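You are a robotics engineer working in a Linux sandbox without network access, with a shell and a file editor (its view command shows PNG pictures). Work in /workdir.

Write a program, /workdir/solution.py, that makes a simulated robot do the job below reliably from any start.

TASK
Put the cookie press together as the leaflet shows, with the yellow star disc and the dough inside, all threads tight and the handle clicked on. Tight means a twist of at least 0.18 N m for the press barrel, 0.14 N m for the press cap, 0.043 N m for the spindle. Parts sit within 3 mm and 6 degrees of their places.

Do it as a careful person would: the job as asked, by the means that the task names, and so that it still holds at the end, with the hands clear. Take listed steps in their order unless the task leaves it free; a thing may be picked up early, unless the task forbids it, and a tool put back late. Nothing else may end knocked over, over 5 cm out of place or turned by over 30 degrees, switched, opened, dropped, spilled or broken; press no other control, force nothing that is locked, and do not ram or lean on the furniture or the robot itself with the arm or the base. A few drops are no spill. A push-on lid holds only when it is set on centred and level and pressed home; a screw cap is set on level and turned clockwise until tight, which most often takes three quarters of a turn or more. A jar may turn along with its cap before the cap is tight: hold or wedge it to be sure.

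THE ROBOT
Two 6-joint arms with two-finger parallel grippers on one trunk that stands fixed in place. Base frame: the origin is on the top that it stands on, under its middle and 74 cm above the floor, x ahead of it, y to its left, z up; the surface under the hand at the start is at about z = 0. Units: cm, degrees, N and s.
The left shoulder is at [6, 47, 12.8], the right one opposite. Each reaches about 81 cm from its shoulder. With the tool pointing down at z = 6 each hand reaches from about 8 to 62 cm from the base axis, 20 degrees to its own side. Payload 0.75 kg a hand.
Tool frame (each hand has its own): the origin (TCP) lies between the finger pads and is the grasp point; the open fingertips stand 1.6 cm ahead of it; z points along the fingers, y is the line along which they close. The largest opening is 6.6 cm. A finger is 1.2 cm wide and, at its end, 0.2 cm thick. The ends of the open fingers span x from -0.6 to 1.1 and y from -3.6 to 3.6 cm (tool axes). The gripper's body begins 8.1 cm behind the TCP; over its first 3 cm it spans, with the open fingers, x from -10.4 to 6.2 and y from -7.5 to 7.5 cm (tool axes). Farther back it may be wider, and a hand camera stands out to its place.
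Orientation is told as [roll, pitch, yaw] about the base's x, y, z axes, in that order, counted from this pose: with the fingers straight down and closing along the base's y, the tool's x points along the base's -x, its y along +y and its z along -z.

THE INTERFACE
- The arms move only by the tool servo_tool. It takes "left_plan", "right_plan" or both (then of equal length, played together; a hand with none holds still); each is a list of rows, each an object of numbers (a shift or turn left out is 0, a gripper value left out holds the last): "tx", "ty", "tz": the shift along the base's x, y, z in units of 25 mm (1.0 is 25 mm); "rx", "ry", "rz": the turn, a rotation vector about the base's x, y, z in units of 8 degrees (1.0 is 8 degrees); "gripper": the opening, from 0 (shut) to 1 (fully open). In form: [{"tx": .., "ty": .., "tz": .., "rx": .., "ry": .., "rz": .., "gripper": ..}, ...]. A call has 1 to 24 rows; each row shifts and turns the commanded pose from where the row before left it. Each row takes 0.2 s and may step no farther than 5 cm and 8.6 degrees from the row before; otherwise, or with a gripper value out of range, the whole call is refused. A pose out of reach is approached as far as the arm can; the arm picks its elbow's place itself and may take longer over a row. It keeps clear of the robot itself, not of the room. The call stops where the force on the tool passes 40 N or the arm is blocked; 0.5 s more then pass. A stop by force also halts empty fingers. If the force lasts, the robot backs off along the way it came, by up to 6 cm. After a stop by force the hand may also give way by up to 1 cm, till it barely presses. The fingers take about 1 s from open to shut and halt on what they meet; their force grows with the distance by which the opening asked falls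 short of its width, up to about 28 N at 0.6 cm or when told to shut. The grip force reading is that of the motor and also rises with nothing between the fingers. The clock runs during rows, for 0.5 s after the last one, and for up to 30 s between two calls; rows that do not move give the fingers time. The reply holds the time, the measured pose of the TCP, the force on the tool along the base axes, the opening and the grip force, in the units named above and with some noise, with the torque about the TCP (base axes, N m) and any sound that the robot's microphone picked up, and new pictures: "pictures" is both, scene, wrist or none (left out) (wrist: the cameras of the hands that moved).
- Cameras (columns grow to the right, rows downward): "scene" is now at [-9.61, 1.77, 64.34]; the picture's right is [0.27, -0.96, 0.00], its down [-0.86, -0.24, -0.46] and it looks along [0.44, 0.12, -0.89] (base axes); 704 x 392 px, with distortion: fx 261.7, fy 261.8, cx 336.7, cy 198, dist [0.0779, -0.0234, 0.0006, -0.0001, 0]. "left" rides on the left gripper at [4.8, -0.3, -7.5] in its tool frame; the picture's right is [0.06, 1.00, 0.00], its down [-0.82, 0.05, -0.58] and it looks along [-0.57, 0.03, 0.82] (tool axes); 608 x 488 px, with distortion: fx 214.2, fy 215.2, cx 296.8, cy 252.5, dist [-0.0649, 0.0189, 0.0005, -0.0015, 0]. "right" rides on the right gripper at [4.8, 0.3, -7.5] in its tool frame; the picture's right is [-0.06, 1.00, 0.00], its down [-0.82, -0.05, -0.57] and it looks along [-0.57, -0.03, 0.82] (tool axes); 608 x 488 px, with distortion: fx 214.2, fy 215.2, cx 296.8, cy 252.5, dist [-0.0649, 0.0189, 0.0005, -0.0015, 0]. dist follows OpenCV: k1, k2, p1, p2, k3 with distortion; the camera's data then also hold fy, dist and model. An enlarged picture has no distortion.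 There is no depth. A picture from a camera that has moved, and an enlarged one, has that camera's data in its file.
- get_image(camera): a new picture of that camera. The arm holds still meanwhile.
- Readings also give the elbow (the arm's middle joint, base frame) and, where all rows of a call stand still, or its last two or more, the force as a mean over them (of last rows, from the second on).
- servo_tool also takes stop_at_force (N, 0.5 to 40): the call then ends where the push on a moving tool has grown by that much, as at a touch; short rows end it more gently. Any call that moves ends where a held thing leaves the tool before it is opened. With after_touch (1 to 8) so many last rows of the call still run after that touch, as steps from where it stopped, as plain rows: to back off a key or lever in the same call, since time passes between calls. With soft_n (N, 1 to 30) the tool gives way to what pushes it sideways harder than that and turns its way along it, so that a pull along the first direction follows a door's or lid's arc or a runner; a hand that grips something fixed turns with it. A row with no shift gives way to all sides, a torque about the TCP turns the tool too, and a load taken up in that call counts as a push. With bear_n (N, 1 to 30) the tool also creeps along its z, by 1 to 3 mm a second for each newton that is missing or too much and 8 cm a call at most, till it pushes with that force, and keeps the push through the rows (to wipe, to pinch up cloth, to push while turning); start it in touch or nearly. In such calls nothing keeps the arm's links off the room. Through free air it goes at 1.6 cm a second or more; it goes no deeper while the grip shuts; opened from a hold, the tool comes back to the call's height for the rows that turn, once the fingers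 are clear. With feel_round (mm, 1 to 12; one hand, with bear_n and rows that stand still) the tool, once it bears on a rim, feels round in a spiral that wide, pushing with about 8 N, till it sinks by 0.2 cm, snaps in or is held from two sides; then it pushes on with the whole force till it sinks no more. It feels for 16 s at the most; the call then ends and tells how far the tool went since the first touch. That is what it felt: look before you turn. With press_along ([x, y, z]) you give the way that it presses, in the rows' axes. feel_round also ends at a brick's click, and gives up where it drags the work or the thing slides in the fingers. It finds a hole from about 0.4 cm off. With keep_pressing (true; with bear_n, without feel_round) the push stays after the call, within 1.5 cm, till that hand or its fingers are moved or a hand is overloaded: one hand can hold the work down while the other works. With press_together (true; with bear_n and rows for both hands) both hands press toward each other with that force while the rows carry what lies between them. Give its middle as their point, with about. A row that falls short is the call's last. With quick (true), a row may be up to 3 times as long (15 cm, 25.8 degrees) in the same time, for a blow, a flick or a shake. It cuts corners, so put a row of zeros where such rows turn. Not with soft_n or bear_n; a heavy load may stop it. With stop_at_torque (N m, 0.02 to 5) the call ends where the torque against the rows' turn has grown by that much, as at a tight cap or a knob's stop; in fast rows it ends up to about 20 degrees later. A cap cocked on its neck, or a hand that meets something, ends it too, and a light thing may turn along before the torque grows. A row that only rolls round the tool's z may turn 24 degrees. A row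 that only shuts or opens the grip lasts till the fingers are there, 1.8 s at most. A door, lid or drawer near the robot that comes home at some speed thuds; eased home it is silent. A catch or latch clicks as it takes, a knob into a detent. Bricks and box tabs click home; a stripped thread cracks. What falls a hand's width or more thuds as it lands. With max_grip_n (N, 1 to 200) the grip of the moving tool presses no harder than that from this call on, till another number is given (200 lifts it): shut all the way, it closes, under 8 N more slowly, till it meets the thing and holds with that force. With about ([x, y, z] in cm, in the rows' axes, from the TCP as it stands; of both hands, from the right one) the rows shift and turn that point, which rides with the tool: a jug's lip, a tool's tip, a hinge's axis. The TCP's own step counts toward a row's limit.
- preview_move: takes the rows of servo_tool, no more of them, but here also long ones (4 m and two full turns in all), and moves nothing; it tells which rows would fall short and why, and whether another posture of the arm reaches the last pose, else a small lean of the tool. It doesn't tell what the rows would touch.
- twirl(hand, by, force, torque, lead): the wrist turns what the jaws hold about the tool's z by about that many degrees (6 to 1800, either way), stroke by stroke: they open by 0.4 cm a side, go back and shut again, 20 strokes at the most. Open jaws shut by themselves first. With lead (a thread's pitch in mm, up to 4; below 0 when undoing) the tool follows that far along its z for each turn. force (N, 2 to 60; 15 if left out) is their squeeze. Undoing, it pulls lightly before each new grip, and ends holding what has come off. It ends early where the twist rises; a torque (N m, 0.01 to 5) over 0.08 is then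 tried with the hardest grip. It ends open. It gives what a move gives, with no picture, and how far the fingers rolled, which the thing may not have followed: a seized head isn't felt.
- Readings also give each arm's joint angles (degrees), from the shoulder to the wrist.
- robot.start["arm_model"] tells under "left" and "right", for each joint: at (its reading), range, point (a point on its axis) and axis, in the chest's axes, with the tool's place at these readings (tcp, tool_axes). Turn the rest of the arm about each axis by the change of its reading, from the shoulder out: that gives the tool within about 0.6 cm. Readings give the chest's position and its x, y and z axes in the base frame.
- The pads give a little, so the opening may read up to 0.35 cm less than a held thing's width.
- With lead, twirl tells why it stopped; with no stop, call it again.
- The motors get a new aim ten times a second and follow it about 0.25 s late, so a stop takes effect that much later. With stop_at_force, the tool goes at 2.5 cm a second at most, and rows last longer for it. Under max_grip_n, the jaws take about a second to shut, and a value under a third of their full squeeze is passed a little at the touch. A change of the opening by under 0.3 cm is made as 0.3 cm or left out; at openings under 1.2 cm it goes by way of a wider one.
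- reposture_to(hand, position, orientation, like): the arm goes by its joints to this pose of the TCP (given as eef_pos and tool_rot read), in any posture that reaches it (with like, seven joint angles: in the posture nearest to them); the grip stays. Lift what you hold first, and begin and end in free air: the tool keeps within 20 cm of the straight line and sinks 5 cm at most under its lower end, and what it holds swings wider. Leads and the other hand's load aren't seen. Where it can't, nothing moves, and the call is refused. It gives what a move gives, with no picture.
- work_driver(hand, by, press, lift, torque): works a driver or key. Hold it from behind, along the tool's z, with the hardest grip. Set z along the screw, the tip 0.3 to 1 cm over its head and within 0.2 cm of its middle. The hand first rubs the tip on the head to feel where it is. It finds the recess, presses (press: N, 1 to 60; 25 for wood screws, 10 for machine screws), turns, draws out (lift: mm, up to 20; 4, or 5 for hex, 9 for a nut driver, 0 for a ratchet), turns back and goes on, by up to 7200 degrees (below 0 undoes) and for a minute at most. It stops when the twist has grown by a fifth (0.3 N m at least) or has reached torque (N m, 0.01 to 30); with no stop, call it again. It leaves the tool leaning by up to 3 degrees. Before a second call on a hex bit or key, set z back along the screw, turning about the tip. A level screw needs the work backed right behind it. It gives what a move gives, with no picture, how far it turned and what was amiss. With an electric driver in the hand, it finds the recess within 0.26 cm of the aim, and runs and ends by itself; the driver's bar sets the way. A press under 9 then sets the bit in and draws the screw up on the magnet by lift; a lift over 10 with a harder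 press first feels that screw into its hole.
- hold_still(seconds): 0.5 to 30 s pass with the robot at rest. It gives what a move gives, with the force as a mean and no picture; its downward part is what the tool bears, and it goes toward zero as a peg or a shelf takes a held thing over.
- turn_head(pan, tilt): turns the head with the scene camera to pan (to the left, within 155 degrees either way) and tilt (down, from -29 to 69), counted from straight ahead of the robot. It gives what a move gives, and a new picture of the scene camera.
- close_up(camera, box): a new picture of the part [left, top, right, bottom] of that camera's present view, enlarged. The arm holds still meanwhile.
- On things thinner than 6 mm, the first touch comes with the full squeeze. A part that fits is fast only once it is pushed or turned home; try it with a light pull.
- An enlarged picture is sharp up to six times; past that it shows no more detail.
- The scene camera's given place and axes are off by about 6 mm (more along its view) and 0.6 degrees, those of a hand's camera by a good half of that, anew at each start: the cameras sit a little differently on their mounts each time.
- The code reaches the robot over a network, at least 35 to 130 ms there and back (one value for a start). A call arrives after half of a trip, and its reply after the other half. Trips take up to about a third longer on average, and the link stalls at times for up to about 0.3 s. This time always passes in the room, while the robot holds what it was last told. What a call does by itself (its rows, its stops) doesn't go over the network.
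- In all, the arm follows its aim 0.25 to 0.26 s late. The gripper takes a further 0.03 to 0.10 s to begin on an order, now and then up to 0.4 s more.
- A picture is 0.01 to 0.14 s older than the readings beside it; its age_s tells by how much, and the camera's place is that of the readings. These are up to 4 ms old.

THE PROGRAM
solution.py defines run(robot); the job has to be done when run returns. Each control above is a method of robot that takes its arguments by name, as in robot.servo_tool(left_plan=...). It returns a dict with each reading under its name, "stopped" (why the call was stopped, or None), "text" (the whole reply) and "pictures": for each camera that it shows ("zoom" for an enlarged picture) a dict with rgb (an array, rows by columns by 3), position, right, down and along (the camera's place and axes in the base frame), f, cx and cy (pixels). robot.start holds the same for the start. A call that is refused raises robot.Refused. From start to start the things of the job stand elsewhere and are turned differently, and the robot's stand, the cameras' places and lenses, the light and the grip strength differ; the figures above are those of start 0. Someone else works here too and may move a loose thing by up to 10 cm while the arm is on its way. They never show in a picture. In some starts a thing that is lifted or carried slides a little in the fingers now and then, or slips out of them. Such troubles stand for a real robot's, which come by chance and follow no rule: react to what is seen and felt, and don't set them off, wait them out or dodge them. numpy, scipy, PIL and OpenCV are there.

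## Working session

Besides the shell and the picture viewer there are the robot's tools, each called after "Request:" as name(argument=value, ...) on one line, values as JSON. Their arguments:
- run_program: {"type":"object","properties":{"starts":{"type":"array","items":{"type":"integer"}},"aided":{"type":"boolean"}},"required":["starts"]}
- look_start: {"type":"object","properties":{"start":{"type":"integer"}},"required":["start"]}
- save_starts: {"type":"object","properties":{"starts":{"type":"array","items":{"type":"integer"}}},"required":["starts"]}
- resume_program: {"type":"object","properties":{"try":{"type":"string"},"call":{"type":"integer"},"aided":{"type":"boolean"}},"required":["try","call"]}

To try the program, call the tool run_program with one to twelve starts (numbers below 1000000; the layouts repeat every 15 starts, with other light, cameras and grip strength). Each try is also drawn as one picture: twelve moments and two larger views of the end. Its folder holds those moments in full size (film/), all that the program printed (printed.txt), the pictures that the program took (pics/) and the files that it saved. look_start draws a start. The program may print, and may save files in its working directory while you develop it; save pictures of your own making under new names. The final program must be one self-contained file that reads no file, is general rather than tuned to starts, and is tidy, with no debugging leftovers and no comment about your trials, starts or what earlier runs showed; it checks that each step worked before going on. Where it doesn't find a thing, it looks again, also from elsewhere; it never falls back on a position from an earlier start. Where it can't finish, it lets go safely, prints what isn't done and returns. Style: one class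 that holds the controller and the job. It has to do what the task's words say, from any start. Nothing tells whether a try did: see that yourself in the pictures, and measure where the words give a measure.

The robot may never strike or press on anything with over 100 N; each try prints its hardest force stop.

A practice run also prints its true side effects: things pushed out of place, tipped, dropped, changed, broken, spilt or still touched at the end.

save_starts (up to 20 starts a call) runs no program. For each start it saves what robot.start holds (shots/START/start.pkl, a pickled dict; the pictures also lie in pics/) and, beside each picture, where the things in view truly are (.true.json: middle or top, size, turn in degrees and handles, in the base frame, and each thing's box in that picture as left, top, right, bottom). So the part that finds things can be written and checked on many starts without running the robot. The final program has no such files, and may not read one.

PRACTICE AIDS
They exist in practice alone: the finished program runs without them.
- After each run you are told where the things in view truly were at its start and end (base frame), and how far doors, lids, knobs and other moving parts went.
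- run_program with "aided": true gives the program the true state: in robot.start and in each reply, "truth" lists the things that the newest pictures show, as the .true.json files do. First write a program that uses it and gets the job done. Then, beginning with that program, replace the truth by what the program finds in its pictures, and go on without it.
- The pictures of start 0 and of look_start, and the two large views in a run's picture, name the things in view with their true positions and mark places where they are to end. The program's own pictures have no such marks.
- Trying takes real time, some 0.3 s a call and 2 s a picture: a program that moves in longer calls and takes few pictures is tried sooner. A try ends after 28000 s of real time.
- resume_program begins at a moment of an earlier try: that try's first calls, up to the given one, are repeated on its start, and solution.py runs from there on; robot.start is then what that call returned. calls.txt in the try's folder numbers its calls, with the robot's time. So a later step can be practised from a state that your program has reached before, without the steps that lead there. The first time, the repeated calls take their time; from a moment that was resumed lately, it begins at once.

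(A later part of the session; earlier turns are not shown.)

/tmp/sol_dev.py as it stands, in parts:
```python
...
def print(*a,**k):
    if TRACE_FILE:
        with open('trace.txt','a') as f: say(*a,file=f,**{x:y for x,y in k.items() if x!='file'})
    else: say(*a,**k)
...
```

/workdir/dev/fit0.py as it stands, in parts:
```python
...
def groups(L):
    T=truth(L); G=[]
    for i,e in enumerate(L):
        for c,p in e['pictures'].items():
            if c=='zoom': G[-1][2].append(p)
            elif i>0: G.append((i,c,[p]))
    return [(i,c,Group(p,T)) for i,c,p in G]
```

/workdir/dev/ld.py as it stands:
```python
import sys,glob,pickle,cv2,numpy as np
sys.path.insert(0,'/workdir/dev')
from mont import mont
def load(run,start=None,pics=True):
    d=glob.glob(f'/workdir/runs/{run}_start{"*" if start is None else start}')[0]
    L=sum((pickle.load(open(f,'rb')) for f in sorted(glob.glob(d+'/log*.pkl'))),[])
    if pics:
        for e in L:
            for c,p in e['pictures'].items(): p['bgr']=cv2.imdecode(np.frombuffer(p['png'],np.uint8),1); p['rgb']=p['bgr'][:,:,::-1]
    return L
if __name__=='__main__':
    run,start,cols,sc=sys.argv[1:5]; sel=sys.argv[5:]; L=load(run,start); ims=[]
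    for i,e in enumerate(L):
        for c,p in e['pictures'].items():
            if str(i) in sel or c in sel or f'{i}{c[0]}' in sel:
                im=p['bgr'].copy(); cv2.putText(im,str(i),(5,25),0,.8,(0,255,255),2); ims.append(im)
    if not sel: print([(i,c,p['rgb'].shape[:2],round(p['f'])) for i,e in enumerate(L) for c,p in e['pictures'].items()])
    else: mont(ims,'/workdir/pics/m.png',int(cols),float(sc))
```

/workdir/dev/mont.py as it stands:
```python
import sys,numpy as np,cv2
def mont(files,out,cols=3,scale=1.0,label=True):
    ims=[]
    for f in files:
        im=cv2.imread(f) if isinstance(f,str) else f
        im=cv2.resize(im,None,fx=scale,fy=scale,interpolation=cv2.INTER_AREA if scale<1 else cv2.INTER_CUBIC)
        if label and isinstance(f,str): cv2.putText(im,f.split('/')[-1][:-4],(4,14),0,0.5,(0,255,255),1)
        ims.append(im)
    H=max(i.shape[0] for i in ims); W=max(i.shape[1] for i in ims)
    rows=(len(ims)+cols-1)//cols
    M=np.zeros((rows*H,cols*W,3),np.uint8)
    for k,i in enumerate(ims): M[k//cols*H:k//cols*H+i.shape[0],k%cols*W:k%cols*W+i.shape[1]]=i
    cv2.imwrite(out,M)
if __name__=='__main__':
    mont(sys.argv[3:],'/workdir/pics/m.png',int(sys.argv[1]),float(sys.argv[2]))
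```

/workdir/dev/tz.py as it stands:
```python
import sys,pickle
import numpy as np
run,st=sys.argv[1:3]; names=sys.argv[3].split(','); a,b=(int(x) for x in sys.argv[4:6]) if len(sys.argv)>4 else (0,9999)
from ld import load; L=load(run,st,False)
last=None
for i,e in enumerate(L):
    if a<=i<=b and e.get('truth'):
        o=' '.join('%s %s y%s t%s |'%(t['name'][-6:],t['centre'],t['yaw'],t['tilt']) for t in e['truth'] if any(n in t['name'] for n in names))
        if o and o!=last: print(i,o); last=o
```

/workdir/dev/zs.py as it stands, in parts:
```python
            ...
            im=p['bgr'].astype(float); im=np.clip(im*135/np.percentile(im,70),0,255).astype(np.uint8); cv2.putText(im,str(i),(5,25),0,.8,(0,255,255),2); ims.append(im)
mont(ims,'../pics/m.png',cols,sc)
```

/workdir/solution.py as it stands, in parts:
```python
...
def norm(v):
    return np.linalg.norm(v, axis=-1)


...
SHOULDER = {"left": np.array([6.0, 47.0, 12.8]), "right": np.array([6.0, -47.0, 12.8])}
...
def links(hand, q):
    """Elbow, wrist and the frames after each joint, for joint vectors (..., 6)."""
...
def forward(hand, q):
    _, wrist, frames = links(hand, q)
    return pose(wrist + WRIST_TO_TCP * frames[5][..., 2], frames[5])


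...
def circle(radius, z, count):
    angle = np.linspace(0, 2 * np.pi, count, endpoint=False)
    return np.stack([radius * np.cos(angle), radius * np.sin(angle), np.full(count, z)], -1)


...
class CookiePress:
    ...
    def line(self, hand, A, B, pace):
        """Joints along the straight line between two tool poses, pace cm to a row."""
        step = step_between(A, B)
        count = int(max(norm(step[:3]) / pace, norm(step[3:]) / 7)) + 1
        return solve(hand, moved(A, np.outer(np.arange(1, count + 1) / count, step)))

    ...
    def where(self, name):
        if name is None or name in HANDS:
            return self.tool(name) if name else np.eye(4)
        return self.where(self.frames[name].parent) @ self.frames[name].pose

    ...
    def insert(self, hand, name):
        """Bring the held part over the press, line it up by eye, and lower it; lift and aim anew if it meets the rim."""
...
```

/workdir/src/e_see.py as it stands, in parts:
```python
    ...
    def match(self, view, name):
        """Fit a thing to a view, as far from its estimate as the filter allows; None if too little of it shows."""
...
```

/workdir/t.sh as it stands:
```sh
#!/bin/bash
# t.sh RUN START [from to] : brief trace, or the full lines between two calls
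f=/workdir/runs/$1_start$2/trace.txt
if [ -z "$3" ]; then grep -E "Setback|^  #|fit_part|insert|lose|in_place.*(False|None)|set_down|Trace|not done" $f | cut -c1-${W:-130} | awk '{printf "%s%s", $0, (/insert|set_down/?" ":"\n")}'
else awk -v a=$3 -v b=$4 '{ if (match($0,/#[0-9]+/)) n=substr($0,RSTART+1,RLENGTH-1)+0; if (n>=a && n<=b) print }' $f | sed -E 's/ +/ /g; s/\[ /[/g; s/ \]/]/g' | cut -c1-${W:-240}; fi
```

```bash
cd /workdir/dev && python3 tz.py 044 30 ring,barrel 370 510; echo; python3 tz.py 044 36 ring,barrel 330 470; cat tr.py; python3 tr.py 044 30 424 435;  python3 tr.py 044 30 446 458
```

```text
370 t ring [12.4, -2.4, 1.4] y-112.0 t0 | barrel [12.4, -2.4, 7.7] y-72.0 t0 |
371 t ring [12.4, -2.3, 1.4] y-112.0 t0 | barrel [12.4, -2.4, 7.7] y-72.0 t0 |
372 t ring [12.5, -2.4, 2.2] y-112.0 t1 | barrel [12.5, -2.4, 8.5] y-72.0 t1 |
373 t ring [12.5, -2.4, 1.8] y-112.0 t1 | barrel [12.5, -2.3, 8.1] y-72.0 t1 |
374 t ring [12.4, -2.4, 1.8] y-112.0 t1 | barrel [12.4, -2.3, 8.1] y-72.0 t1 |
376 t ring [12.4, -2.3, 1.4] y-112.0 t1 | barrel [12.4, -2.2, 7.7] y-72.0 t1 |
377 t ring [12.4, -2.3, 1.4] y-112.0 t0 | barrel [12.4, -2.3, 7.7] y-72.0 t0 |
379 t ring [12.4, -2.3, 1.4] y-112.0 t0 | barrel [12.4, -2.3, 7.7] y-73.0 t0 |
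380 t ring [12.4, -2.3, 1.4] y-112.0 t0 | barrel [12.4, -2.3, 7.6] y-73.0 t0 |
382 t ring [12.4, -2.2, 1.4] y-112.0 t0 | barrel [12.4, -2.2, 7.7] y-73.0 t0 |
383 t ring [12.4, -2.1, 1.4] y-112.0 t0 | barrel [12.4, -2.0, 7.6] y-73.0 t0 |
384 t ring [12.4, -2.0, 1.4] y-112.0 t1 | barrel [12.4, -2.0, 7.6] y-138.0 t1 |
385 t ring [12.3, -2.1, 1.4] y-113.0 t1 | barrel [12.4, -2.0, 7.6] y155.0 t1 |
386 t ring [12.3, -2.1, 1.4] y-116.0 t0 | barrel [12.3, -2.1, 7.5] y89.0 t0 |
387 t ring [12.2, -2.2, 1.4] y-119.0 t1 | barrel [12.2, -2.1, 7.5] y23.0 t1 |
388 t ring [12.1, -2.2, 1.4] y-120.0 t1 | barrel [12.2, -2.1, 7.5] y-29.0 t1 |
389 t ring [12.1, -2.1, 1.4] y-120.0 t1 | barrel [12.2, -2.0, 7.5] y-30.0 t1 |
390 t ring [12.1, -2.0, 1.4] y-121.0 t0 | barrel [12.1, -2.0, 7.4] y-30.0 t0 |
407 t ring [12.1, -2.0, 1.4] y-121.0 t0 | barrel [12.1, -2.0, 7.3] y-95.0 t0 |
408 t ring [12.1, -2.0, 1.4] y-121.0 t0 | barrel [12.1, -2.0, 7.3] y-161.0 t0 |
409 t ring [12.1, -2.0, 1.4] y-121.0 t0 | barrel [12.1, -2.0, 7.2] y134.0 t0 |
410 t ring [12.1, -2.0, 1.4] y-121.0 t0 | barrel [12.1, -2.0, 7.2] y69.0 t0 |
411 t ring [12.1, -2.0, 1.4] y-121.0 t0 | barrel [12.1, -2.0, 7.1] y7.0 t0 |
423 t ring [12.0, -2.0, 1.4] y-121.0 t0 | barrel [12.0, -2.0, 7.1] y7.0 t0 |
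425 t ring [12.1, -1.9, 1.4] y-120.0 t0 | barrel [12.1, -1.9, 7.1] y-25.0 t0 |
426 t ring [12.1, -1.9, 1.4] y-120.0 t0 | barrel [12.1, -1.9, 7.1] y-58.0 t0 |
427 t ring [11.9, -1.8, 1.4] y-128.0 t0 | barrel [11.9, -1.8, 7.1] y-87.0 t0 |
428 t ring [11.9, -1.7, 1.4] y-152.0 t0 | barrel [11.9, -1.7, 7.1] y-111.0 t0 |
429 t ring [11.8, -1.6, 1.4] y178.0 t0 | barrel [11.8, -1.6, 7.1] y-142.0 t0 |
430 t ring [12.0, -1.5, 1.4] y147.0 t0 | barrel [12.0, -1.5, 7.1] y-173.0 t0 |
431 t ring [11.8, -1.5, 1.4] y115.0 t0 | barrel [11.8, -1.5, 7.1] y155.0 t0 |
432 t ring [12.2, -1.4, 1.4] y83.0 t0 | barrel [12.2, -1.4, 7.1] y122.0 t0 |
433 t ring [11.8, -1.4, 1.4] y50.0 t0 | barrel [11.8, -1.4, 7.1] y89.0 t0 |
434 t ring [11.8, -1.3, 1.4] y23.0 t0 | barrel [11.8, -1.3, 7.1] y63.0 t0 |
435 t ring [11.8, -1.3, 1.4] y23.0 t0 | barrel [11.8, -1.3, 7.1] y62.0 t0 |
436 t ring [11.8, -1.4, 1.4] y23.0 t0 | barrel [11.8, -1.4, 7.1] y62.0 t0 |
447 t ring [11.8, -1.3, 1.4] y23.0 t0 | barrel [11.8, -1.3, 7.1] y62.0 t0 |
448 t ring [11.5, -1.1, 1.4] y-4.0 t0 | barrel [11.5, -1.1, 7.1] y36.0 t0 |
449 t ring [11.6, -0.9, 1.4] y-35.0 t0 | barrel [11.6, -0.9, 7.1] y5.0 t0 |
450 t ring [11.7, -0.9, 1.4] y-68.0 t0 | barrel [11.7, -0.9, 7.1] y-28.0 t0 |
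451 t ring [11.7, -1.0, 1.4] y-100.0 t0 | barrel [11.7, -1.0, 7.1] y-61.0 t0 |
452 t ring [11.7, -0.9, 1.4] y-134.0 t0 | barrel [11.7, -0.9, 7.1] y-95.0 t0 |
453 t ring [11.5, -0.9, 1.4] y-166.0 t0 | barrel [11.5, -0.9, 7.1] y-127.0 t0 |
454 t ring [11.8, -0.7, 1.4] y161.0 t0 | barrel [11.8, -0.7, 7.1] y-160.0 t0 |
455 t ring [11.6, -0.7, 1.4] y129.0 t0 | barrel [11.6, -0.7, 7.1] y168.0 t0 |
456 t ring [11.5, -0.7, 1.4] y96.0 t0 | barrel [11.5, -0.7, 7.1] y135.0 t0 |
457 t ring [11.4, -0.6, 1.4] y68.0 t0 | barrel [11.4, -0.6, 7.1] y106.0 t0 |
458 t ring [11.4, -0.6, 1.4] y67.0 t0 | barrel [11.4, -0.6, 7.1] y106.0 t0 |
459 t ring [11.4, -0.5, 1.4] y67.0 t0 | barrel [11.4, -0.5, 7.1] y106.0 t0 |
473 t ring [11.5, -0.5, 1.4] y67.0 t0 | barrel [11.5, -0.5, 7.1] y106.0 t0 |
475 t ring [11.6, 0.0, 1.4] y42.0 t0 | barrel [11.6, 0.0, 7.1] y81.0 t0 |
476 t ring [12.2, 0.3, 1.4] y14.0 t0 | barrel [12.2, 0.3, 7.1] y52.0 t0 |
477 t ring [12.2, 0.2, 1.4] y-19.0 t0 | barrel [12.2, 0.2, 7.1] y20.0 t0 |
478 t ring [12.0, 0.2, 1.4] y-52.0 t0 | barrel [12.0, 0.2, 7.1] y-13.0 t0 |
479 t ring [11.7, 0.1, 1.4] y-83.0 t0 | barrel [11.7, 0.1, 7.1] y-45.0 t0 |
480 t ring [12.0, 0.3, 1.4] y-116.0 t1 | barrel [12.1, 0.3, 7.1] y-77.0 t1 |
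481 t ring [12.3, 0.5, 1.4] y-149.0 t1 | barrel [12.3, 0.4, 7.1] y-110.0 t1 |
482 t ring [12.2, 0.3, 1.4] y177.0 t1 | barrel [12.2, 0.3, 7.1] y-144.0 t1 |
483 t ring [11.6, 0.5, 1.4] y144.0 t0 | barrel [11.6, 0.5, 7.1] y-177.0 t0 |
484 t ring [11.4, 0.7, 1.4] y118.0 t0 | barrel [11.4, 0.7, 7.1] y157.0 t0 |
485 t ring [11.4, 1.0, 1.4] y117.0 t0 | barrel [11.3, 1.0, 7.1] y156.0 t0 |
486 t ring [11.4, 0.8, 2.1] y118.0 t1 | barrel [11.4, 0.7, 7.8] y157.0 t1 |
487 t ring [11.4, 0.7, 2.7] y118.0 t1 | barrel [11.4, 0.7, 8.4] y157.0 t1 |
488 t ring [11.5, 0.5, 3.3] y118.0 t1 | barrel [11.4, 0.5, 9.0] y157.0 t1 |
489 t ring [11.4, 0.6, 3.6] y118.0 t1 | barrel [11.4, 0.5, 9.3] y157.0 t1 |
490 t ring [11.5, 0.6, 4.4] y119.0 t1 | barrel [11.4, 0.5, 10.1] y157.0 t1 |
491 t ring [11.5, 0.6, 4.8] y118.0 t1 | barrel [11.4, 0.4, 10.5] y157.0 t1 |
492 t ring [11.5, 0.8, 5.0] y118.0 t2 | barrel [11.4, 0.6, 10.7] y157.0 t2 |
493 t ring [11.5, 0.5, 5.9] y118.0 t1 | barrel [11.5, 0.4, 11.6] y156.0 t1 |
495 t ring [11.5, 0.7, 6.2] y118.0 t2 | barrel [11.4, 0.5, 11.9] y156.0 t2 |
496 t ring [11.5, 0.6, 6.4] y118.0 t2 | barrel [11.4, 0.4, 12.1] y157.0 t2 |
497 t ring [11.4, 0.6, 6.4] y118.0 t2 | barrel [11.4, 0.4, 12.1] y157.0 t2 |
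498 t ring [11.4, 0.8, 5.6] y118.0 t1 | barrel [11.4, 0.8, 11.3] y157.0 t1 |
499 t ring [11.4, 0.8, 6.1] y118.0 t1 | barrel [11.4, 0.9, 11.8] y157.0 t1 |
501 t ring [16.1, 13.3, 4.4] y126.0 t6 | barrel [16.0, 13.9, 10.1] y164.0 t6 |
504 t ring [16.1, 13.4, 4.0] y126.0 t5 | barrel [16.0, 13.9, 9.6] y164.0 t5 |
505 t ring [16.0, 13.5, 3.5] y126.0 t5 | barrel [15.9, 14.0, 9.2] y164.0 t5 |
506 t ring [16.0, 13.7, 2.9] y126.0 t4 | barrel [15.9, 14.1, 8.6] y164.0 t4 |
507 t ring [16.0, 13.7, 2.8] y126.0 t4 | barrel [15.9, 14.1, 8.5] y164.0 t4 |
508 t ring [16.1, 13.6, 2.8] y126.0 t4 | barrel [16.0, 14.0, 8.5] y164.0 t4 |
509 t ring [16.1, 13.6, 3.1] y126.0 t5 | barrel [16.0, 14.0, 8.8] y165.0 t5 |
510 t ring [16.2, 13.4, 3.2] y126.0 t5 | barrel [16.1, 13.9, 8.8] y165.0 t5 |

330 t ring [12.7, -2.6, 1.7] y115.0 t1 | barrel [12.7, -2.5, 8.0] y102.0 t1 |
331 t ring [12.7, -2.6, 1.4] y115.0 t1 | barrel [12.7, -2.5, 7.7] y102.0 t1 |
332 t ring [12.7, -2.6, 1.4] y115.0 t0 | barrel [12.7, -2.5, 7.7] y102.0 t0 |
333 t ring [12.7, -2.6, 1.4] y115.0 t0 | barrel [12.7, -2.6, 7.6] y102.0 t0 |
334 t ring [12.7, -2.6, 1.4] y115.0 t0 | barrel [12.7, -2.6, 7.7] y102.0 t0 |
337 t ring [12.8, -2.5, 1.4] y114.0 t0 | barrel [12.8, -2.6, 7.6] y37.0 t0 |
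338 t ring [12.7, -2.4, 1.4] y114.0 t1 | barrel [12.6, -2.5, 7.6] y-29.0 t1 |
339 t ring [12.8, -2.4, 1.4] y107.0 t1 | barrel [12.7, -2.4, 7.6] y-95.0 t1 |
340 t ring [12.7, -2.5, 1.4] y104.0 t0 | barrel [12.7, -2.5, 7.5] y-161.0 t0 |
341 t ring [12.7, -2.4, 1.4] y99.0 t0 | barrel [12.7, -2.4, 7.4] y144.0 t0 |
342 t ring [12.8, -2.4, 1.4] y99.0 t0 | barrel [12.8, -2.4, 7.4] y144.0 t0 |
358 t ring [12.7, -2.4, 1.4] y99.0 t0 | barrel [12.7, -2.4, 7.4] y144.0 t0 |
360 t ring [12.7, -2.4, 1.4] y99.0 t0 | barrel [12.7, -2.4, 7.3] y78.0 t0 |
361 t ring [12.7, -2.4, 1.4] y99.0 t0 | barrel [12.7, -2.4, 7.3] y12.0 t0 |
362 t ring [12.7, -2.4, 1.4] y99.0 t0 | barrel [12.7, -2.4, 7.2] y-54.0 t0 |
363 t ring [12.7, -2.4, 1.4] y99.0 t0 | barrel [12.7, -2.4, 7.2] y-120.0 t0 |
364 t ring [12.6, -2.3, 1.4] y97.0 t0 | barrel [12.6, -2.3, 7.1] y-179.0 t0 |
365 t ring [12.6, -2.3, 1.4] y97.0 t0 | barrel [12.6, -2.3, 7.1] y-180.0 t0 |
380 t ring [12.8, -2.4, 1.4] y97.0 t0 | barrel [12.8, -2.4, 7.1] y-180.0 t0 |
382 t ring [12.8, -2.4, 1.4] y97.0 t0 | barrel [12.8, -2.4, 7.1] y148.0 t0 |
383 t ring [12.8, -2.4, 1.4] y97.0 t0 | barrel [12.8, -2.4, 7.1] y115.0 t0 |
384 t ring [12.9, -2.5, 1.4] y95.0 t0 | barrel [12.9, -2.5, 7.1] y83.0 t0 |
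385 t ring [13.1, -2.6, 1.4] y67.0 t0 | barrel [13.1, -2.6, 7.1] y54.0 t0 |
386 t ring [13.0, -2.6, 1.4] y39.0 t0 | barrel [13.0, -2.6, 7.1] y25.0 t0 |
387 t ring [13.2, -2.5, 1.4] y9.0 t0 | barrel [13.2, -2.5, 7.1] y-4.0 t0 |
388 t ring [13.4, -2.3, 1.4] y-23.0 t0 | barrel [13.4, -2.3, 7.1] y-37.0 t0 |
389 t ring [13.3, -2.0, 1.4] y-56.0 t0 | barrel [13.3, -2.0, 7.1] y-70.0 t0 |
390 t ring [12.3, -1.7, 1.4] y-87.0 t0 | barrel [12.3, -1.7, 7.1] y-101.0 t0 |
391 t ring [12.5, -1.5, 1.4] y-113.0 t0 | barrel [12.5, -1.5, 7.1] y-127.0 t0 |
392 t ring [12.5, -1.5, 1.4] y-114.0 t0 | barrel [12.5, -1.5, 7.1] y-128.0 t0 |
396 t ring [12.3, -1.7, 1.4] y-110.0 t0 | barrel [12.3, -1.7, 7.1] y-124.0 t0 |
405 t ring [12.2, -1.7, 1.4] y-110.0 t0 | barrel [12.2, -1.7, 7.1] y-124.0 t0 |
407 t ring [12.2, -1.4, 1.4] y-129.0 t0 | barrel [12.2, -1.4, 7.1] y-145.0 t0 |
408 t ring [12.2, -1.3, 1.4] y-158.0 t0 | barrel [12.2, -1.3, 7.0] y-175.0 t0 |
409 t ring [12.3, -1.2, 1.4] y170.0 t0 | barrel [12.3, -1.2, 7.0] y153.0 t0 |
410 t ring [12.3, -1.1, 1.4] y138.0 t0 | barrel [12.3, -1.1, 7.0] y120.0 t0 |
411 t ring [12.2, -1.0, 1.4] y105.0 t0 | barrel [12.2, -1.0, 7.0] y88.0 t0 |
412 t ring [12.7, -0.9, 1.4] y72.0 t0 | barrel [12.7, -0.9, 7.0] y55.0 t0 |
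413 t ring [12.5, -1.0, 1.4] y40.0 t0 | barrel [12.5, -1.0, 7.0] y22.0 t0 |
414 t ring [12.6, -1.0, 1.4] y7.0 t0 | barrel [12.6, -1.0, 7.1] y-11.0 t0 |
415 t ring [12.3, -1.0, 1.4] y-26.0 t0 | barrel [12.3, -1.0, 7.0] y-44.0 t0 |
416 t ring [12.2, -1.0, 1.4] y-56.0 t0 | barrel [12.2, -1.0, 7.0] y-74.0 t0 |
417 t ring [12.2, -0.9, 1.4] y-56.0 t0 | barrel [12.2, -0.9, 7.0] y-74.0 t0 |
433 t ring [12.3, -0.9, 1.4] y-56.0 t0 | barrel [12.3, -0.9, 7.1] y-74.0 t0 |
434 t ring [12.2, -0.9, 1.4] y-56.0 t0 | barrel [12.2, -0.9, 7.0] y-74.0 t0 |
435 t ring [12.0, -0.7, 1.4] y-80.0 t0 | barrel [12.0, -0.7, 7.0] y-98.0 t0 |
436 t ring [12.2, -0.5, 1.4] y-110.0 t0 | barrel [12.2, -0.5, 7.0] y-128.0 t0 |
437 t ring [12.2, -0.4, 1.4] y-142.0 t0 | barrel [12.2, -0.4, 7.0] y-161.0 t0 |
438 t ring [12.2, -0.4, 1.4] y-175.0 t0 | barrel [12.2, -0.4, 7.0] y167.0 t0 |
439 t ring [12.3, -0.4, 1.4] y153.0 t0 | barrel [12.3, -0.4, 7.0] y135.0 t0 |
440 t ring [12.3, -0.3, 1.4] y121.0 t0 | barrel [12.3, -0.3, 7.0] y103.0 t0 |
441 t ring [12.8, -0.2, 1.4] y88.0 t0 | barrel [12.8, -0.2, 7.1] y70.0 t0 |
442 t ring [12.5, -0.1, 1.4] y55.0 t0 | barrel [12.5, -0.1, 7.0] y37.0 t0 |
443 t ring [12.0, -0.1, 1.4] y22.0 t0 | barrel [12.0, -0.1, 7.0] y3.0 t0 |
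444 t ring [12.1, 0.0, 1.4] y-6.0 t0 | barrel [12.1, 0.0, 7.0] y-24.0 t0 |
445 t ring [12.1, -0.1, 2.2] y-7.0 t0 | barrel [12.1, -0.2, 7.9] y-25.0 t0 |
446 t ring [12.0, -0.1, 2.7] y-6.0 t1 | barrel [12.1, -0.2, 8.4] y-24.0 t1 |
447 t ring [12.1, -0.1, 3.2] y-6.0 t1 | barrel [12.1, -0.2, 8.9] y-24.0 t1 |
448 t ring [12.1, 0.0, 3.6] y-6.0 t1 | barrel [12.1, -0.2, 9.3] y-24.0 t1 |
449 t ring [12.1, -0.2, 4.4] y-6.0 t1 | barrel [12.1, -0.3, 10.1] y-25.0 t1 |
450 t ring [12.1, -0.1, 4.6] y-6.0 t2 | barrel [12.1, -0.2, 10.3] y-25.0 t2 |
451 t ring [12.1, -0.2, 5.3] y-6.0 t2 | barrel [12.1, -0.4, 11.0] y-25.0 t2 |
452 t ring [12.0, 0.0, 5.7] y-6.0 t2 | barrel [12.1, -0.2, 11.4] y-25.0 t2 |
453 t ring [12.0, -0.2, 5.9] y-6.0 t2 | barrel [12.0, -0.3, 11.6] y-25.0 t2 |
454 t ring [12.1, -0.2, 5.9] y-6.0 t2 | barrel [12.1, -0.4, 11.6] y-25.0 t2 |
455 t ring [12.1, -0.3, 5.8] y-6.0 t1 | barrel [12.1, -0.5, 11.5] y-25.0 t1 |
456 t ring [12.1, -0.2, 5.8] y-6.0 t2 | barrel [12.1, -0.4, 11.5] y-25.0 t2 |
457 t ring [12.1, 0.0, 5.8] y-6.0 t2 | barrel [12.1, -0.2, 11.5] y-25.0 t2 |
459 t ring [22.7, 10.0, 3.8] y11.0 t4 | barrel [22.5, 10.3, 9.5] y-7.0 t4 |
462 t ring [22.5, 10.0, 3.5] y11.0 t3 | barrel [22.4, 10.3, 9.1] y-7.0 t3 |
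463 t ring [22.7, 9.9, 3.0] y11.0 t3 | barrel [22.5, 10.1, 8.6] y-7.0 t3 |
464 t ring [22.6, 10.0, 2.6] y12.0 t2 | barrel [22.5, 10.2, 8.2] y-7.0 t2 |
465 t ring [22.5, 10.0, 2.5] y11.0 t2 | barrel [22.4, 10.1, 8.2] y-7.0 t2 |
467 t ring [22.5, 10.0, 2.5] y11.0 t2 | barrel [22.5, 10.2, 8.2] y-7.0 t2 |
468 t ring [22.6, 10.0, 2.5] y11.0 t2 | barrel [22.5, 10.2, 8.2] y-7.0 t2 |
469 t ring [22.5, 10.1, 1.9] y12.0 t1 | barrel [22.5, 10.2, 7.6] y-7.0 t1 |
470 t ring [22.5, 10.1, 1.8] y12.0 t1 | barrel [22.5, 10.2, 7.5] y-7.0 t1 |
# python3 tr.py RUN START a b : readings of calls a..b
import sys; from ld import *
L=load(sys.argv[1],sys.argv[2],False); a,b=map(int,sys.argv[3:5])
for i in range(a,min(b+1,len(L))):
    e=L[i]; h='left' if 'left_plan' in e['kw'] else 'right' if 'right_plan' in e['kw'] else None
    if h and e['name']=='servo_tool':
        R=e['kw'][h+'_plan']; d=np.array([[r.get(k,0) for k in('tx','ty','tz')] for r in R]).sum(0)*2.5
        print(i,len(R),d.round(2),e[h+'_eef_pos'],'F',e[h+'_contact_force'],'T',e[h+'_wrist_torque'],'w',e[h+'_gripper_width'],e['stopped'] or '')
    else: print(i,e['name'])
424 6 [-0.2   0.79 -3.08] [11.75, -2.12, 11.19] F [2.5, -15.2, 21.0] T [0.34, 0.11, -0.01] w 4.9 
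425 4 [-0.    0.   -0.03] [11.77, -2.08, 11.14] F [1.9, -11.3, 19.9] T [0.33, 0.05, 0.0] w 4.9 
426 4 [-0.    0.   -0.03] [11.77, -2.07, 11.11] F [1.9, -9.9, 20.6] T [0.08, -0.06, -0.01] w 4.9 
427 4 [-0.    0.   -0.03] [11.61, -1.93, 10.87] F [0.7, -0.7, 16.5] T [-0.42, -0.07, 0.25] w 4.9 
428 4 [-0.    0.   -0.03] [11.53, -1.8, 10.4] F [-0.3, -6.7, 16.3] T [0.16, 0.21, 0.25] w 4.84 
429 4 [-0.    0.   -0.03] [11.5, -1.64, 10.08] F [0.4, -7.8, 13.9] T [0.25, 0.2, 0.2] w 4.84 
430 4 [ 0.    0.   -0.03] [11.82, -1.57, 9.96] F [0.0, 9.2, 9.3] T [-0.57, -0.31, 0.19] w 4.84 
431 4 [ 0.    0.   -0.03] [11.64, -1.61, 9.78] F [0.5, 0.9, 8.4] T [-0.64, -0.23, 0.14] w 4.87 
432 4 [ 0.   -0.   -0.03] [12.06, -1.59, 9.72] F [1.0, 3.9, 5.6] T [-0.53, -0.02, 0.19] w 4.87 
433 4 [ 0.   -0.   -0.03] [11.62, -1.63, 9.62] F [1.0, -2.7, 9.3] T [0.22, -0.11, 0.12] w 4.87 
434 4 [ 0.   -0.   -0.02] [11.56, -1.62, 9.46] F [-1.0, 1.1, 9.1] T [-0.1, 0.05, 0.22] w 4.87 
435 5 [-0.05 -0.26  1.26] [11.56, -1.66, 9.46] F [2.1, -13.7, 4.2] T [0.44, -0.22, 0.12] w 4.87 
446 2 [0. 0. 0.] [11.46, -1.51, 11.09] F [2.0, -17.3, 0.8] T [0.01, 0.12, 0.02] w 4.84 
447 6 [-0.54  0.72 -3.16] [11.49, -1.47, 11.09] F [1.3, -12.6, 21.2] T [0.31, 0.04, 0.01] w 4.84 
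448 4 [-0.    0.   -0.03] [11.19, -1.29, 10.52] F [1.2, -11.0, 18.2] T [0.54, 0.13, 0.23] w 4.84 
449 4 [-0.    0.   -0.03] [11.31, -1.12, 10.1] F [0.5, 2.1, 10.7] T [-0.3, 0.06, 0.24] w 4.87 
450 4 [ 0.    0.   -0.03] [11.37, -1.12, 9.97] F [1.7, -7.1, 14.6] T [0.15, -0.08, 0.16] w 4.87 
451 4 [ 0.    0.   -0.03] [11.36, -1.12, 9.92] F [0.9, -2.6, 11.5] T [-0.25, 0.07, 0.22] w 4.87 
452 4 [ 0.    0.   -0.03] [11.43, -1.05, 9.87] F [-1.8, 8.1, 8.8] T [-0.04, -0.12, 0.15] w 4.87 
453 4 [ 0.    0.   -0.03] [11.2, -1.02, 9.63] F [0.5, -8.5, 11.2] T [0.1, 0.16, 0.22] w 4.87 
454 4 [ 0.   -0.   -0.03] [11.63, -0.89, 9.49] F [1.0, 3.1, 7.5] T [-0.13, -0.1, 0.19] w 4.87 
455 4 [ 0.   -0.   -0.03] [11.4, -0.94, 9.4] F [1.5, -9.5, 10.5] T [0.24, -0.04, 0.18] w 4.9 
456 4 [ 0.   -0.   -0.03] [11.26, -0.88, 9.34] F [1.3, -1.8, 9.0] T [0.03, -0.14, 0.14] w 4.87 
457 4 [ 0.   -0.   -0.02] [11.21, -0.89, 9.25] F [0.1, 2.0, 7.2] T [-0.06, -0.25, 0.14] w 4.87 
458 5 [-0.04 -0.3   1.43] [11.2, -0.88, 9.26] F [0.8, -5.6, -0.3] T [0.12, 0.27, 0.02] w 4.87 
```

```bash
cd /workdir/dev && cat > g1.py <<'E'
import glob,re,sys,numpy as np
from ld import load
for d in sorted(glob.glob('../runs/0[34]*')):
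    run,st=re.match(r'.*/(\d+)_start(\d+)',d).groups()
    try: L=load(run,st,False)
    except Exception as e: continue
    if not L: continue
    o={}
    for e in L:
        for h in('left','right'):
            if h+'_gripper_width' in e and 4.7<e[h+'_gripper_width']<5 : o.setdefault(h+'bar',[]).append(e[h+'_grip_force'])
            if h+'_gripper_width' in e and 2.0<e[h+'_gripper_width']<2.4 : o.setdefault(h+'cap',[]).append(e[h+'_grip_force'])
    if o: print(run,st,{k:round(np.percentile(v,80),1) for k,v in o.items()})
E
python3 g1.py; python3 tr.py 044 30 359 382; W=120 ./t.sh 043 3 | head -20
```

```text
030 0 {'rightcap': np.float64(27.8)}
031 0 {'rightcap': np.float64(28.2)}
036 2 {'leftbar': np.float64(13.5)}
042 2 {'leftbar': np.float64(30.1), 'rightcap': np.float64(30.2)}
042 4 {'leftbar': np.float64(12.4)}
042 5 {'leftbar': np.float64(32.9), 'leftcap': np.float64(0.0), 'rightcap': np.float64(33.3)}
043 3 {'leftbar': np.float64(32.7), 'rightcap': np.float64(31.8), 'leftcap': np.float64(32.1)}
044 30 {'leftbar': np.float64(28.0), 'rightbar': np.float64(28.6)}
044 31 {'leftbar': np.float64(12.8)}
044 34 {'leftbar': np.float64(12.7)}
044 36 {'leftbar': np.float64(26.6), 'rightbar': np.float64(28.0)}
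359 1 [-0.05 -0.07 -0.24] [12.18, -2.44, 13.47] F [-1.2, 10.9, -0.9] T [0.26, 0.01, -0.05] w 4.87 
360 1 [ 0.01 -0.1  -0.39] [12.2, -2.55, 13.03] F [-1.0, 10.2, -1.6] T [0.29, -0.03, 0.0] w 4.87 
361 1 [-0.06 -0.04 -0.19] [12.18, -2.59, 12.85] F [-0.1, 5.6, 0.2] T [0.26, -0.05, -0.01] w 4.87 
362 1 [-0.12 -0.06 -0.25] [12.02, -2.62, 12.47] F [-0.5, 14.9, -3.4] T [-0.23, -0.03, -0.05] w 4.87 
363 1 [ 0.04 -0.05  0.08] [11.84, -2.65, 12.45] F [-1.3, 14.5, -3.0] T [0.19, 0.13, -0.04] w 4.87 
364 1 [ 0.23 -0.04  0.13] [11.87, -2.83, 12.77] F [-2.1, 16.4, -4.3] T [-0.29, 0.07, 0.0] w 4.87 
365 1 [ 0.25  0.12 -0.28] [12.17, -2.79, 12.54] F [-1.1, 13.2, -1.3] T [0.05, -0.07, 0.0] w 4.87 
366 1 [-0.17  0.08  0.  ] [12.04, -2.7, 12.5] F [-2.9, 17.3, -3.7] T [-0.26, -0.14, -0.03] w 4.87 
367 1 [0.11 0.2  0.39] [12.12, -2.66, 11.65] F [2.0, -20.3, 1.0] T [0.21, 0.01, -0.01] w 4.87 
368 get_image
369 close_up
370 close_up
371 1 [0.01 0.06 0.24] [12.12, -2.6, 11.67] F [0.8, -6.9, -5.0] T [-0.32, -0.01, -0.02] w 4.87 
372 1 [0.07 0.11 0.53] [12.25, -2.57, 12.52] F [1.3, -20.4, -0.1] T [0.26, 0.09, 0.04] w 4.87 
373 1 [-0.06  0.07 -0.39] [12.24, -2.49, 12.08] F [3.8, -20.5, -0.4] T [0.24, 0.08, 0.0] w 4.87 
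374 1 [-0.09  0.01  0.1 ] [12.19, -2.48, 12.13] F [2.2, -21.5, -1.0] T [0.1, -0.12, 0.01] w 4.87 
375 1 [ 0.01 -0.04 -0.2 ] [12.2, -2.52, 12.12] F [3.0, -16.7, 0.4] T [0.26, -0.1, 0.0] w 4.87 
376 1 [-0.01  0.1  -0.45] [12.17, -2.37, 11.67] F [2.7, -19.8, -0.1] T [0.29, -0.12, 0.02] w 4.87 
377 1 [ 0.01 -0.06 -0.13] [12.14, -2.44, 11.66] F [1.4, -18.1, 2.8] T [0.37, -0.01, -0.03] w 4.87 
378 1 [ 0.09  0.04 -0.32] [12.12, -2.44, 11.66] F [1.5, -16.0, 4.5] T [0.45, 0.24, 0.0] w 4.87 
379 1 [ 0.06  0.01 -0.72] [12.15, -2.48, 11.63] F [2.0, -14.3, 7.5] T [0.44, 0.35, 0.08] w 4.87 
380 1 [ 0.05  0.09 -0.64] [12.16, -2.48, 11.62] F [-0.8, -0.4, 7.4] T [-0.28, 0.3, 0.08] w 4.84 
381 1 [ 0.06  0.11 -0.62] [12.17, -2.47, 11.62] F [-1.1, -1.2, 11.7] T [0.11, 0.4, 0.06] w 4.84 
382 5 [-0.27 -0.16  1.46] [12.19, -2.43, 11.62] F [1.7, -16.9, 5.6] T [0.28, -0.08, -0.03] w 4.84 bash: ./t.sh: No such file or directory
```

```bash
cd /workdir/dev && cat > jr.py <<'E'
import sys; from ld import *
np.set_printoptions(precision=2,suppress=True,linewidth=200)
L=load(sys.argv[1],sys.argv[2],False); a,b=map(int,sys.argv[3:5]); r0=None
for i in range(a,b+1):
    if 'joint' in L[i]:
        h,c,r,s,_=L[i]['joint']
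        if r0 is None: r0=r
        print(i,'cmd',(c-r0)[:5],'read',(r-r0)[:5],'sag',s[:5],'t',L[i]['time_s'])
E
python3 jr.py 044 30 357 377; python3 tz.py 044 30 ring,barrel 357 370
```

```text
359 cmd [-0.26 -0.09 -1.05  0.19  0.01] read [0. 0. 0. 0. 0.] sag [-0.2  -0.69 -0.69 -0.04 -0.07] t 362.8
360 cmd [-0.26  0.5  -1.29  0.19  0.01] read [-0.01  0.6  -0.16  0.05 -0.13] sag [-0.14 -0.49 -0.73 -0.04 -0.07] t 363.7
361 cmd [-0.34  0.76 -1.38  0.19  0.01] read [-0.02  0.83 -0.2   0.   -0.18] sag [-0.14 -0.5  -0.81 -0.04 -0.07] t 364.5
362 cmd [-0.48  1.11 -1.5   0.19  0.01] read [-0.21  1.3  -0.26 -0.01 -0.15] sag [-0.24 -0.47 -0.85 -0.04 -0.07] t 365.4
363 cmd [-0.48  1.11 -1.65  0.29  0.01] read [-0.47  1.36 -0.33  0.13 -0.1 ] sag [-0.16 -0.59 -0.92 -0.04 -0.07] t 366.2
364 cmd [-0.23  1.11 -1.9   0.29  0.1 ] read [-0.48  1.43 -1.05  0.18  0.21] sag [-0.16 -0.59 -1.01 -0.02 -0.07] t 367.1
365 cmd [ 0.07  1.43 -1.9   0.29  0.35] read [-0.13  1.65 -0.99  0.18  0.14] sag [ 0.17 -0.59 -0.53 -0.02 -0.25] t 368.1
366 cmd [ 0.07  1.43 -1.9  -0.17  0.64] read [-0.11  2.04 -1.55 -0.22  1.08] sag [ 0.08 -0.62 -0.53 -0.02  0.12] t 369.0
367 cmd [ 0.22 -1.02  1.47 -0.17 -2.69] read [-0.03  1.17  1.53 -0.18 -2.39] sag [ 0.08 -0.62 -0.53  0.23 -0.57] t 369.8
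371 cmd [ 0.24 -1.38  1.6  -0.17 -2.69] read [-0.    1.14  1.55 -0.23 -2.24] sag [ 0.13 -1.8  -0.38  0.23 -0.16] t 371.8
372 cmd [ 0.33 -2.11  1.81 -0.17 -2.69] read [ 0.13  0.06  1.72 -0.18 -2.36] sag [ 0.17 -2.27 -0.15  0.23 -0.16] t 372.6
373 cmd [ 0.33 -2.11  2.54 -0.32 -3.3 ] read [ 0.13  0.    2.67 -0.18 -3.25] sag [ 0.08 -1.78 -0.23  0.23 -0.16] t 373.5
374 cmd [ 0.33 -2.26  2.6  -0.57 -3.3 ] read [ 0.15 -0.15  2.82 -0.37 -3.38] sag [ 0.08 -1.78 -0.45 -0.02  0.09] t 374.4
375 cmd [ 0.33 -2.26  2.98 -0.57 -3.85] read [ 0.17 -0.12  2.8  -0.41 -3.47] sag [ 0.08 -1.72 -0.55 -0.02  0.09] t 375.2
376 cmd [ 0.33 -2.26  3.84 -0.57 -4.56] read [ 0.14 -0.25  3.89 -0.37 -4.34] sag [ 0.08 -1.72 -0.02 -0.02 -0.24] t 376.1
377 cmd [ 0.33 -2.26  4.1  -0.57 -5.05] read [ 0.17 -0.38  4.12 -0.56 -4.81] sag [ 0.08 -1.72 -0.37 -0.02 -0.09] t 376.9
357 t ring [12.3, -2.3, 1.4] y-112.0 t0 | barrel [12.6, -2.2, 9.6] y-72.0 t0 |
359 t ring [12.3, -2.3, 1.4] y-112.0 t0 | barrel [12.5, -2.2, 9.5] y-72.0 t0 |
360 t ring [12.3, -2.3, 1.4] y-112.0 t0 | barrel [12.5, -2.3, 9.0] y-72.0 t0 |
361 t ring [12.3, -2.3, 1.4] y-112.0 t0 | barrel [12.5, -2.3, 8.9] y-72.0 t1 |
362 t ring [12.3, -2.3, 1.4] y-112.0 t0 | barrel [12.3, -2.3, 8.5] y-72.0 t1 |
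363 t ring [12.3, -2.3, 1.4] y-112.0 t0 | barrel [12.1, -2.3, 8.5] y-72.0 t1 |
364 t ring [12.3, -2.3, 1.4] y-112.0 t0 | barrel [12.2, -2.6, 8.8] y-72.0 t1 |
365 t ring [12.3, -2.3, 1.4] y-112.0 t0 | barrel [12.5, -2.5, 8.6] y-72.0 t1 |
366 t ring [12.3, -2.3, 1.4] y-112.0 t0 | barrel [12.3, -2.4, 8.5] y-72.0 t2 |
367 t ring [12.4, -2.4, 1.4] y-112.0 t0 | barrel [12.4, -2.4, 7.7] y-72.0 t0 |
```

```bash
cd /workdir/dev && cat > g2.py <<'E'
import sys; sys.path.insert(0,'..')
from ld import *
import solution as S
np.set_printoptions(precision=2,suppress=True,linewidth=200)
for run,st in (('044','30'),('044','36'),('043','3')):
    L=load(run,st,False)
    for h in ('left','right'):
        D=[]
        for i,e in enumerate(L):
            if 'joint' in e and e['joint'][0]==h:
                a=np.array(e[h+'_joint angles'])[[0,1,3,4,5,6]]; r=e['joint'][2]
                D.append(np.r_[a,r])
                if st=='30' and 359<=i<=367: print(i,a,r,e['left_tool_rot'])
        D=np.array(D); a,r=D[:,:6],D[:,6:]
        sg=np.sign([np.corrcoef(a[:,k],r[:,k])[0,1] for k in range(6)])
        d=a*sg-r
        for lo,hi in((30,45),(45,70),(70,110),(110,170)):
            m=(r[:,2]>lo)&(r[:,2]<hi)
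            if m.any(): print(run,st,h,sg,lo,m.sum(),d[m].mean(0),d[m].std(0))
E
python3 g2.py
```

```text
359 [ 82.6  29.7  65.    0.6  85.6 153.2] [ -82.64   29.77   64.92   -0.58   85.72 -153.3 ] [0.7, -0.1, 70.7]
360 [ 82.6  30.3  64.8   0.6  85.5 153.2] [ -82.65   30.37   64.76   -0.54   85.59 -153.31] [0.8, -0.4, 70.7]
361 [ 82.7  30.6  64.8   0.6  85.5 153.3] [ -82.66   30.6    64.71   -0.58   85.54 -153.32] [0.9, -0.5, 70.7]
362 [ 82.8  31.   64.8   0.6  85.5 153.5] [ -82.85   31.07   64.66   -0.59   85.57 -153.6 ] [1.1, -0.9, 70.8]
363 [ 83.1  31.1  64.7   0.4  85.6 153.5] [ -83.11   31.13   64.59   -0.45   85.62 -153.58] [1.0, -1.0, 70.5]
364 [ 83.1  31.2  63.9   0.4  85.8 153.4] [ -83.12   31.2    63.86   -0.41   85.92 -153.49] [0.8, -0.7, 70.4]
365 [ 82.8  31.4  63.9   0.4  85.8 153.4] [ -82.78   31.42   63.93   -0.4    85.86 -153.45] [0.9, -0.9, 70.7]
366 [ 82.8  31.8  63.4   0.8  86.7 153.3] [ -82.75   31.81   63.37   -0.81   86.79 -153.41] [1.6, -1.4, 70.7]
367 [ 82.7  31.   66.4   0.8  83.4 153.3] [ -82.67   30.94   66.44   -0.76   83.33 -153.28] [1.0, -0.3, 70.7]
044 30 left [-1.  1.  1. -1.  1. -1.] 45 51 [-0.   -0.02  0.03 -0.01 -0.04  0.06] [0.04 0.04 0.06 0.04 0.07 0.05]
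044 30 left [-1.  1.  1. -1.  1. -1.] 70 209 [-0.   -0.01  0.01  0.01 -0.02  0.04] [0.03 0.04 0.06 0.05 0.06 0.05]
044 30 left [-1.  1.  1. -1.  1. -1.] 110 134 [-0.01 -0.01  0.    0.02  0.    0.03] [0.04 0.04 0.04 0.05 0.05 0.06]
044 30 right [1. 1. 1. 1. 1. 1.] 70 81 [-0.   -0.01  0.01  0.01 -0.   -0.05] [0.04 0.04 0.06 0.05 0.06 0.05]
044 30 right [1. 1. 1. 1. 1. 1.] 110 148 [-0.   -0.01 -0.    0.02  0.01 -0.06] [0.05 0.04 0.04 0.09 0.05 0.09]
044 36 left [-1.  1.  1. -1.  1. -1.] 45 108 [-0.   -0.01  0.01  0.   -0.02  0.05] [0.04 0.05 0.07 0.05 0.06 0.04]
044 36 left [-1.  1.  1. -1.  1. -1.] 70 186 [ 0.   -0.01  0.01  0.   -0.02  0.05] [0.03 0.04 0.05 0.05 0.06 0.05]
044 36 left [-1.  1.  1. -1.  1. -1.] 110 88 [ 0.   -0.01  0.   -0.02  0.    0.06] [0.04 0.05 0.05 0.06 0.06 0.06]
044 36 right [1. 1. 1. 1. 1. 1.] 70 45 [-0.    0.    0.   -0.01 -0.03 -0.04] [0.03 0.03 0.05 0.06 0.06 0.05]
044 36 right [1. 1. 1. 1. 1. 1.] 110 27 [ 0.02 -0.01 -0.   -0.05 -0.01 -0.01] [0.03 0.04 0.04 0.04 0.04 0.06]
043 3 left [-1.  1.  1. -1.  1. -1.] 45 160 [ 0.01  0.   -0.01 -0.01  0.02  0.04] [0.03 0.05 0.07 0.05 0.07 0.05]
043 3 left [-1.  1.  1. -1.  1. -1.] 70 152 [ 0.   -0.   -0.    0.02  0.01  0.04] [0.04 0.04 0.06 0.05 0.06 0.05]
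043 3 left [-1.  1.  1. -1.  1. -1.] 110 70 [-0.01 -0.01 -0.01 -0.01 -0.    0.05] [0.04 0.04 0.04 0.06 0.06 0.06]
043 3 right [1. 1. 1. 1. 1. 1.] 45 179 [ 0.   -0.01  0.   -0.02 -0.01 -0.04] [0.04 0.05 0.07 0.04 0.07 0.04]
043 3 right [1. 1. 1. 1. 1. 1.] 70 89 [ 0.01 -0.01  0.01 -0.02 -0.02 -0.03] [0.03 0.04 0.06 0.05 0.06 0.05]
043 3 right [1. 1. 1. 1. 1. 1.] 110 77 [-0.   -0.04  0.01 -0.02 -0.02 -0.03] [0.05 0.05 0.04 0.04 0.05 0.07]
```

```bash
cd /workdir/dev && cat > g3.py <<'E'
import sys; sys.path.insert(0,'..')
from ld import *
import solution as S, pickle
np.set_printoptions(precision=2,suppress=True,linewidth=200)
out={}
for run,st in (('042','2'),('042','5'),('043','3'),('044','30'),('044','31'),('044','34'),('044','36')):
    L=load(run,st,False)
    for h in ('left','right'):
        D=[];p=None
        for i,e in enumerate(L):
            if 'joint' in e and e['joint'][0]==h:
                _,c,r,s,held=e['joint']
                if p is not None: D.append(np.r_[i,c,r,p[0],p[1],e[h+'_contact_force'][2],len(e['kw'][h+'_plan'])])
                p=c,r
        out[st,h]=np.array(D)
pickle.dump(out,open('fr.pkl','wb'))
E
python3 g3.py; cat > g4.py <<'E'
import sys; sys.path.insert(0,'..')
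import solution as S, pickle, numpy as np
import matplotlib; matplotlib.use('Agg'); import matplotlib.pyplot as P
out=pickle.load(open('fr.pkl','rb'))
keys=[k for k in out if k[0] in('2','5','3','30','36')]
f,ax=P.subplots(4,5,figsize=(16,11))
for n,k in enumerate(keys):
    D=out[k]; c,r,pr=D[:,1:7],D[:,7:13],D[:,19:25]
    el,wr,_=S.links(k[1],r); tcp=S.forward(k[1],r)[:,:3,3]; sh=S.SHOULDER[k[1]]
    for j in(1,2):
        x=S.norm((wr-sh)[:,:2]) if j==1 else S.norm((wr-el)[:,:2])
        a=ax[(n%2)*2+j-1,n//2]
        for s,col in((1,'r'),(-1,'b')):
            m=((r-pr)[:,j]*s>0.15)&(D[:,25]<8)
            a.scatter(x[m],(c-r)[m,j],c=col,s=np.where(abs(r-pr)[m,j]>1.5,25,6))
        a.set_title('%s j%d'%(k,j)); a.set_ylim(-3,1); a.grid()
P.tight_layout(); P.savefig('../pics/m.png',dpi=80)
E
python3 g4.py
```

```text
Traceback (most recent call last):
  File "/workdir/dev/g4.py", line 3, in <module>
    import matplotlib; matplotlib.use('Agg'); import matplotlib.pyplot as P
    ^^^^^^^^^^^^^^^^^
ModuleNotFoundError: No module named 'matplotlib'
```

```bash
cd /workdir/dev && cat > pl.py <<'E'
import cv2,numpy as np
def panel(series,xl,yl,title='',w=300,h=220):
    im=np.full((h,w,3),255,np.uint8)
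    f=lambda x,y:(int((x-xl[0])/(xl[1]-xl[0])*w),int(h-(y-yl[0])/(yl[1]-yl[0])*h))
    for y in np.linspace(*yl,5): cv2.line(im,f(xl[0],y),f(xl[1],y),(210,210,210)); cv2.putText(im,'%g'%y,(0,f(0,y)[1]-2),0,.35,(0,0,0))
    for x in np.linspace(*xl,7): cv2.line(im,f(x,yl[0]),f(x,yl[1]),(225,225,225))
    for x,y,c,r in series:
        if r is None: cv2.polylines(im,[np.array([f(a,b) for a,b in zip(x,y)])],False,c,1,cv2.LINE_AA)
        else:
            for a,b,s in zip(x,y,np.broadcast_to(r,len(x))): cv2.circle(im,f(a,b),int(s),c,-1)
    cv2.putText(im,title,(30,12),0,.4,(0,0,0)); cv2.rectangle(im,(0,0),(w-1,h-1),(0,0,0)); return im
def grid(ims,cols,path='../pics/m.png'):
    ims=list(ims)+[ims[0]*0]*(-len(ims)%cols)
    cv2.imwrite(path,np.vstack([np.hstack(ims[k:k+cols]) for k in range(0,len(ims),cols)]))
E
cat > g4.py <<'E'
import sys; sys.path.insert(0,'..')
import solution as S, pickle, numpy as np
from pl import *
out=pickle.load(open('fr.pkl','rb')); ims=[]
for h,j in(('left',1),('left',2),('right',1),('right',2)):
  for st in('2','5','3','30','36'):
    k=st,h; D=out[k]; c,r,pr=D[:,1:7],D[:,7:13],D[:,19:25]
    el,wr,_=S.links(k[1],r); sh=S.SHOULDER[k[1]]
    x=S.norm((wr-sh)[:,:2]); ser=[]
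    for s,col in((1,(0,0,255)),(-1,(255,0,0))):
        m=((r-pr)[:,j]*s>0.15)&(D[:,25]<8)
        ser.append((x[m],(c-r)[m,j],col,np.where(abs(r-pr)[m,j]>1.5,3,1)))
    ims.append(panel(ser,(0,60),(-3,1),'%s j%d'%(k,j),260,190))
grid(ims,5)
E
python3 g4.py
```

```text
(no output)
```

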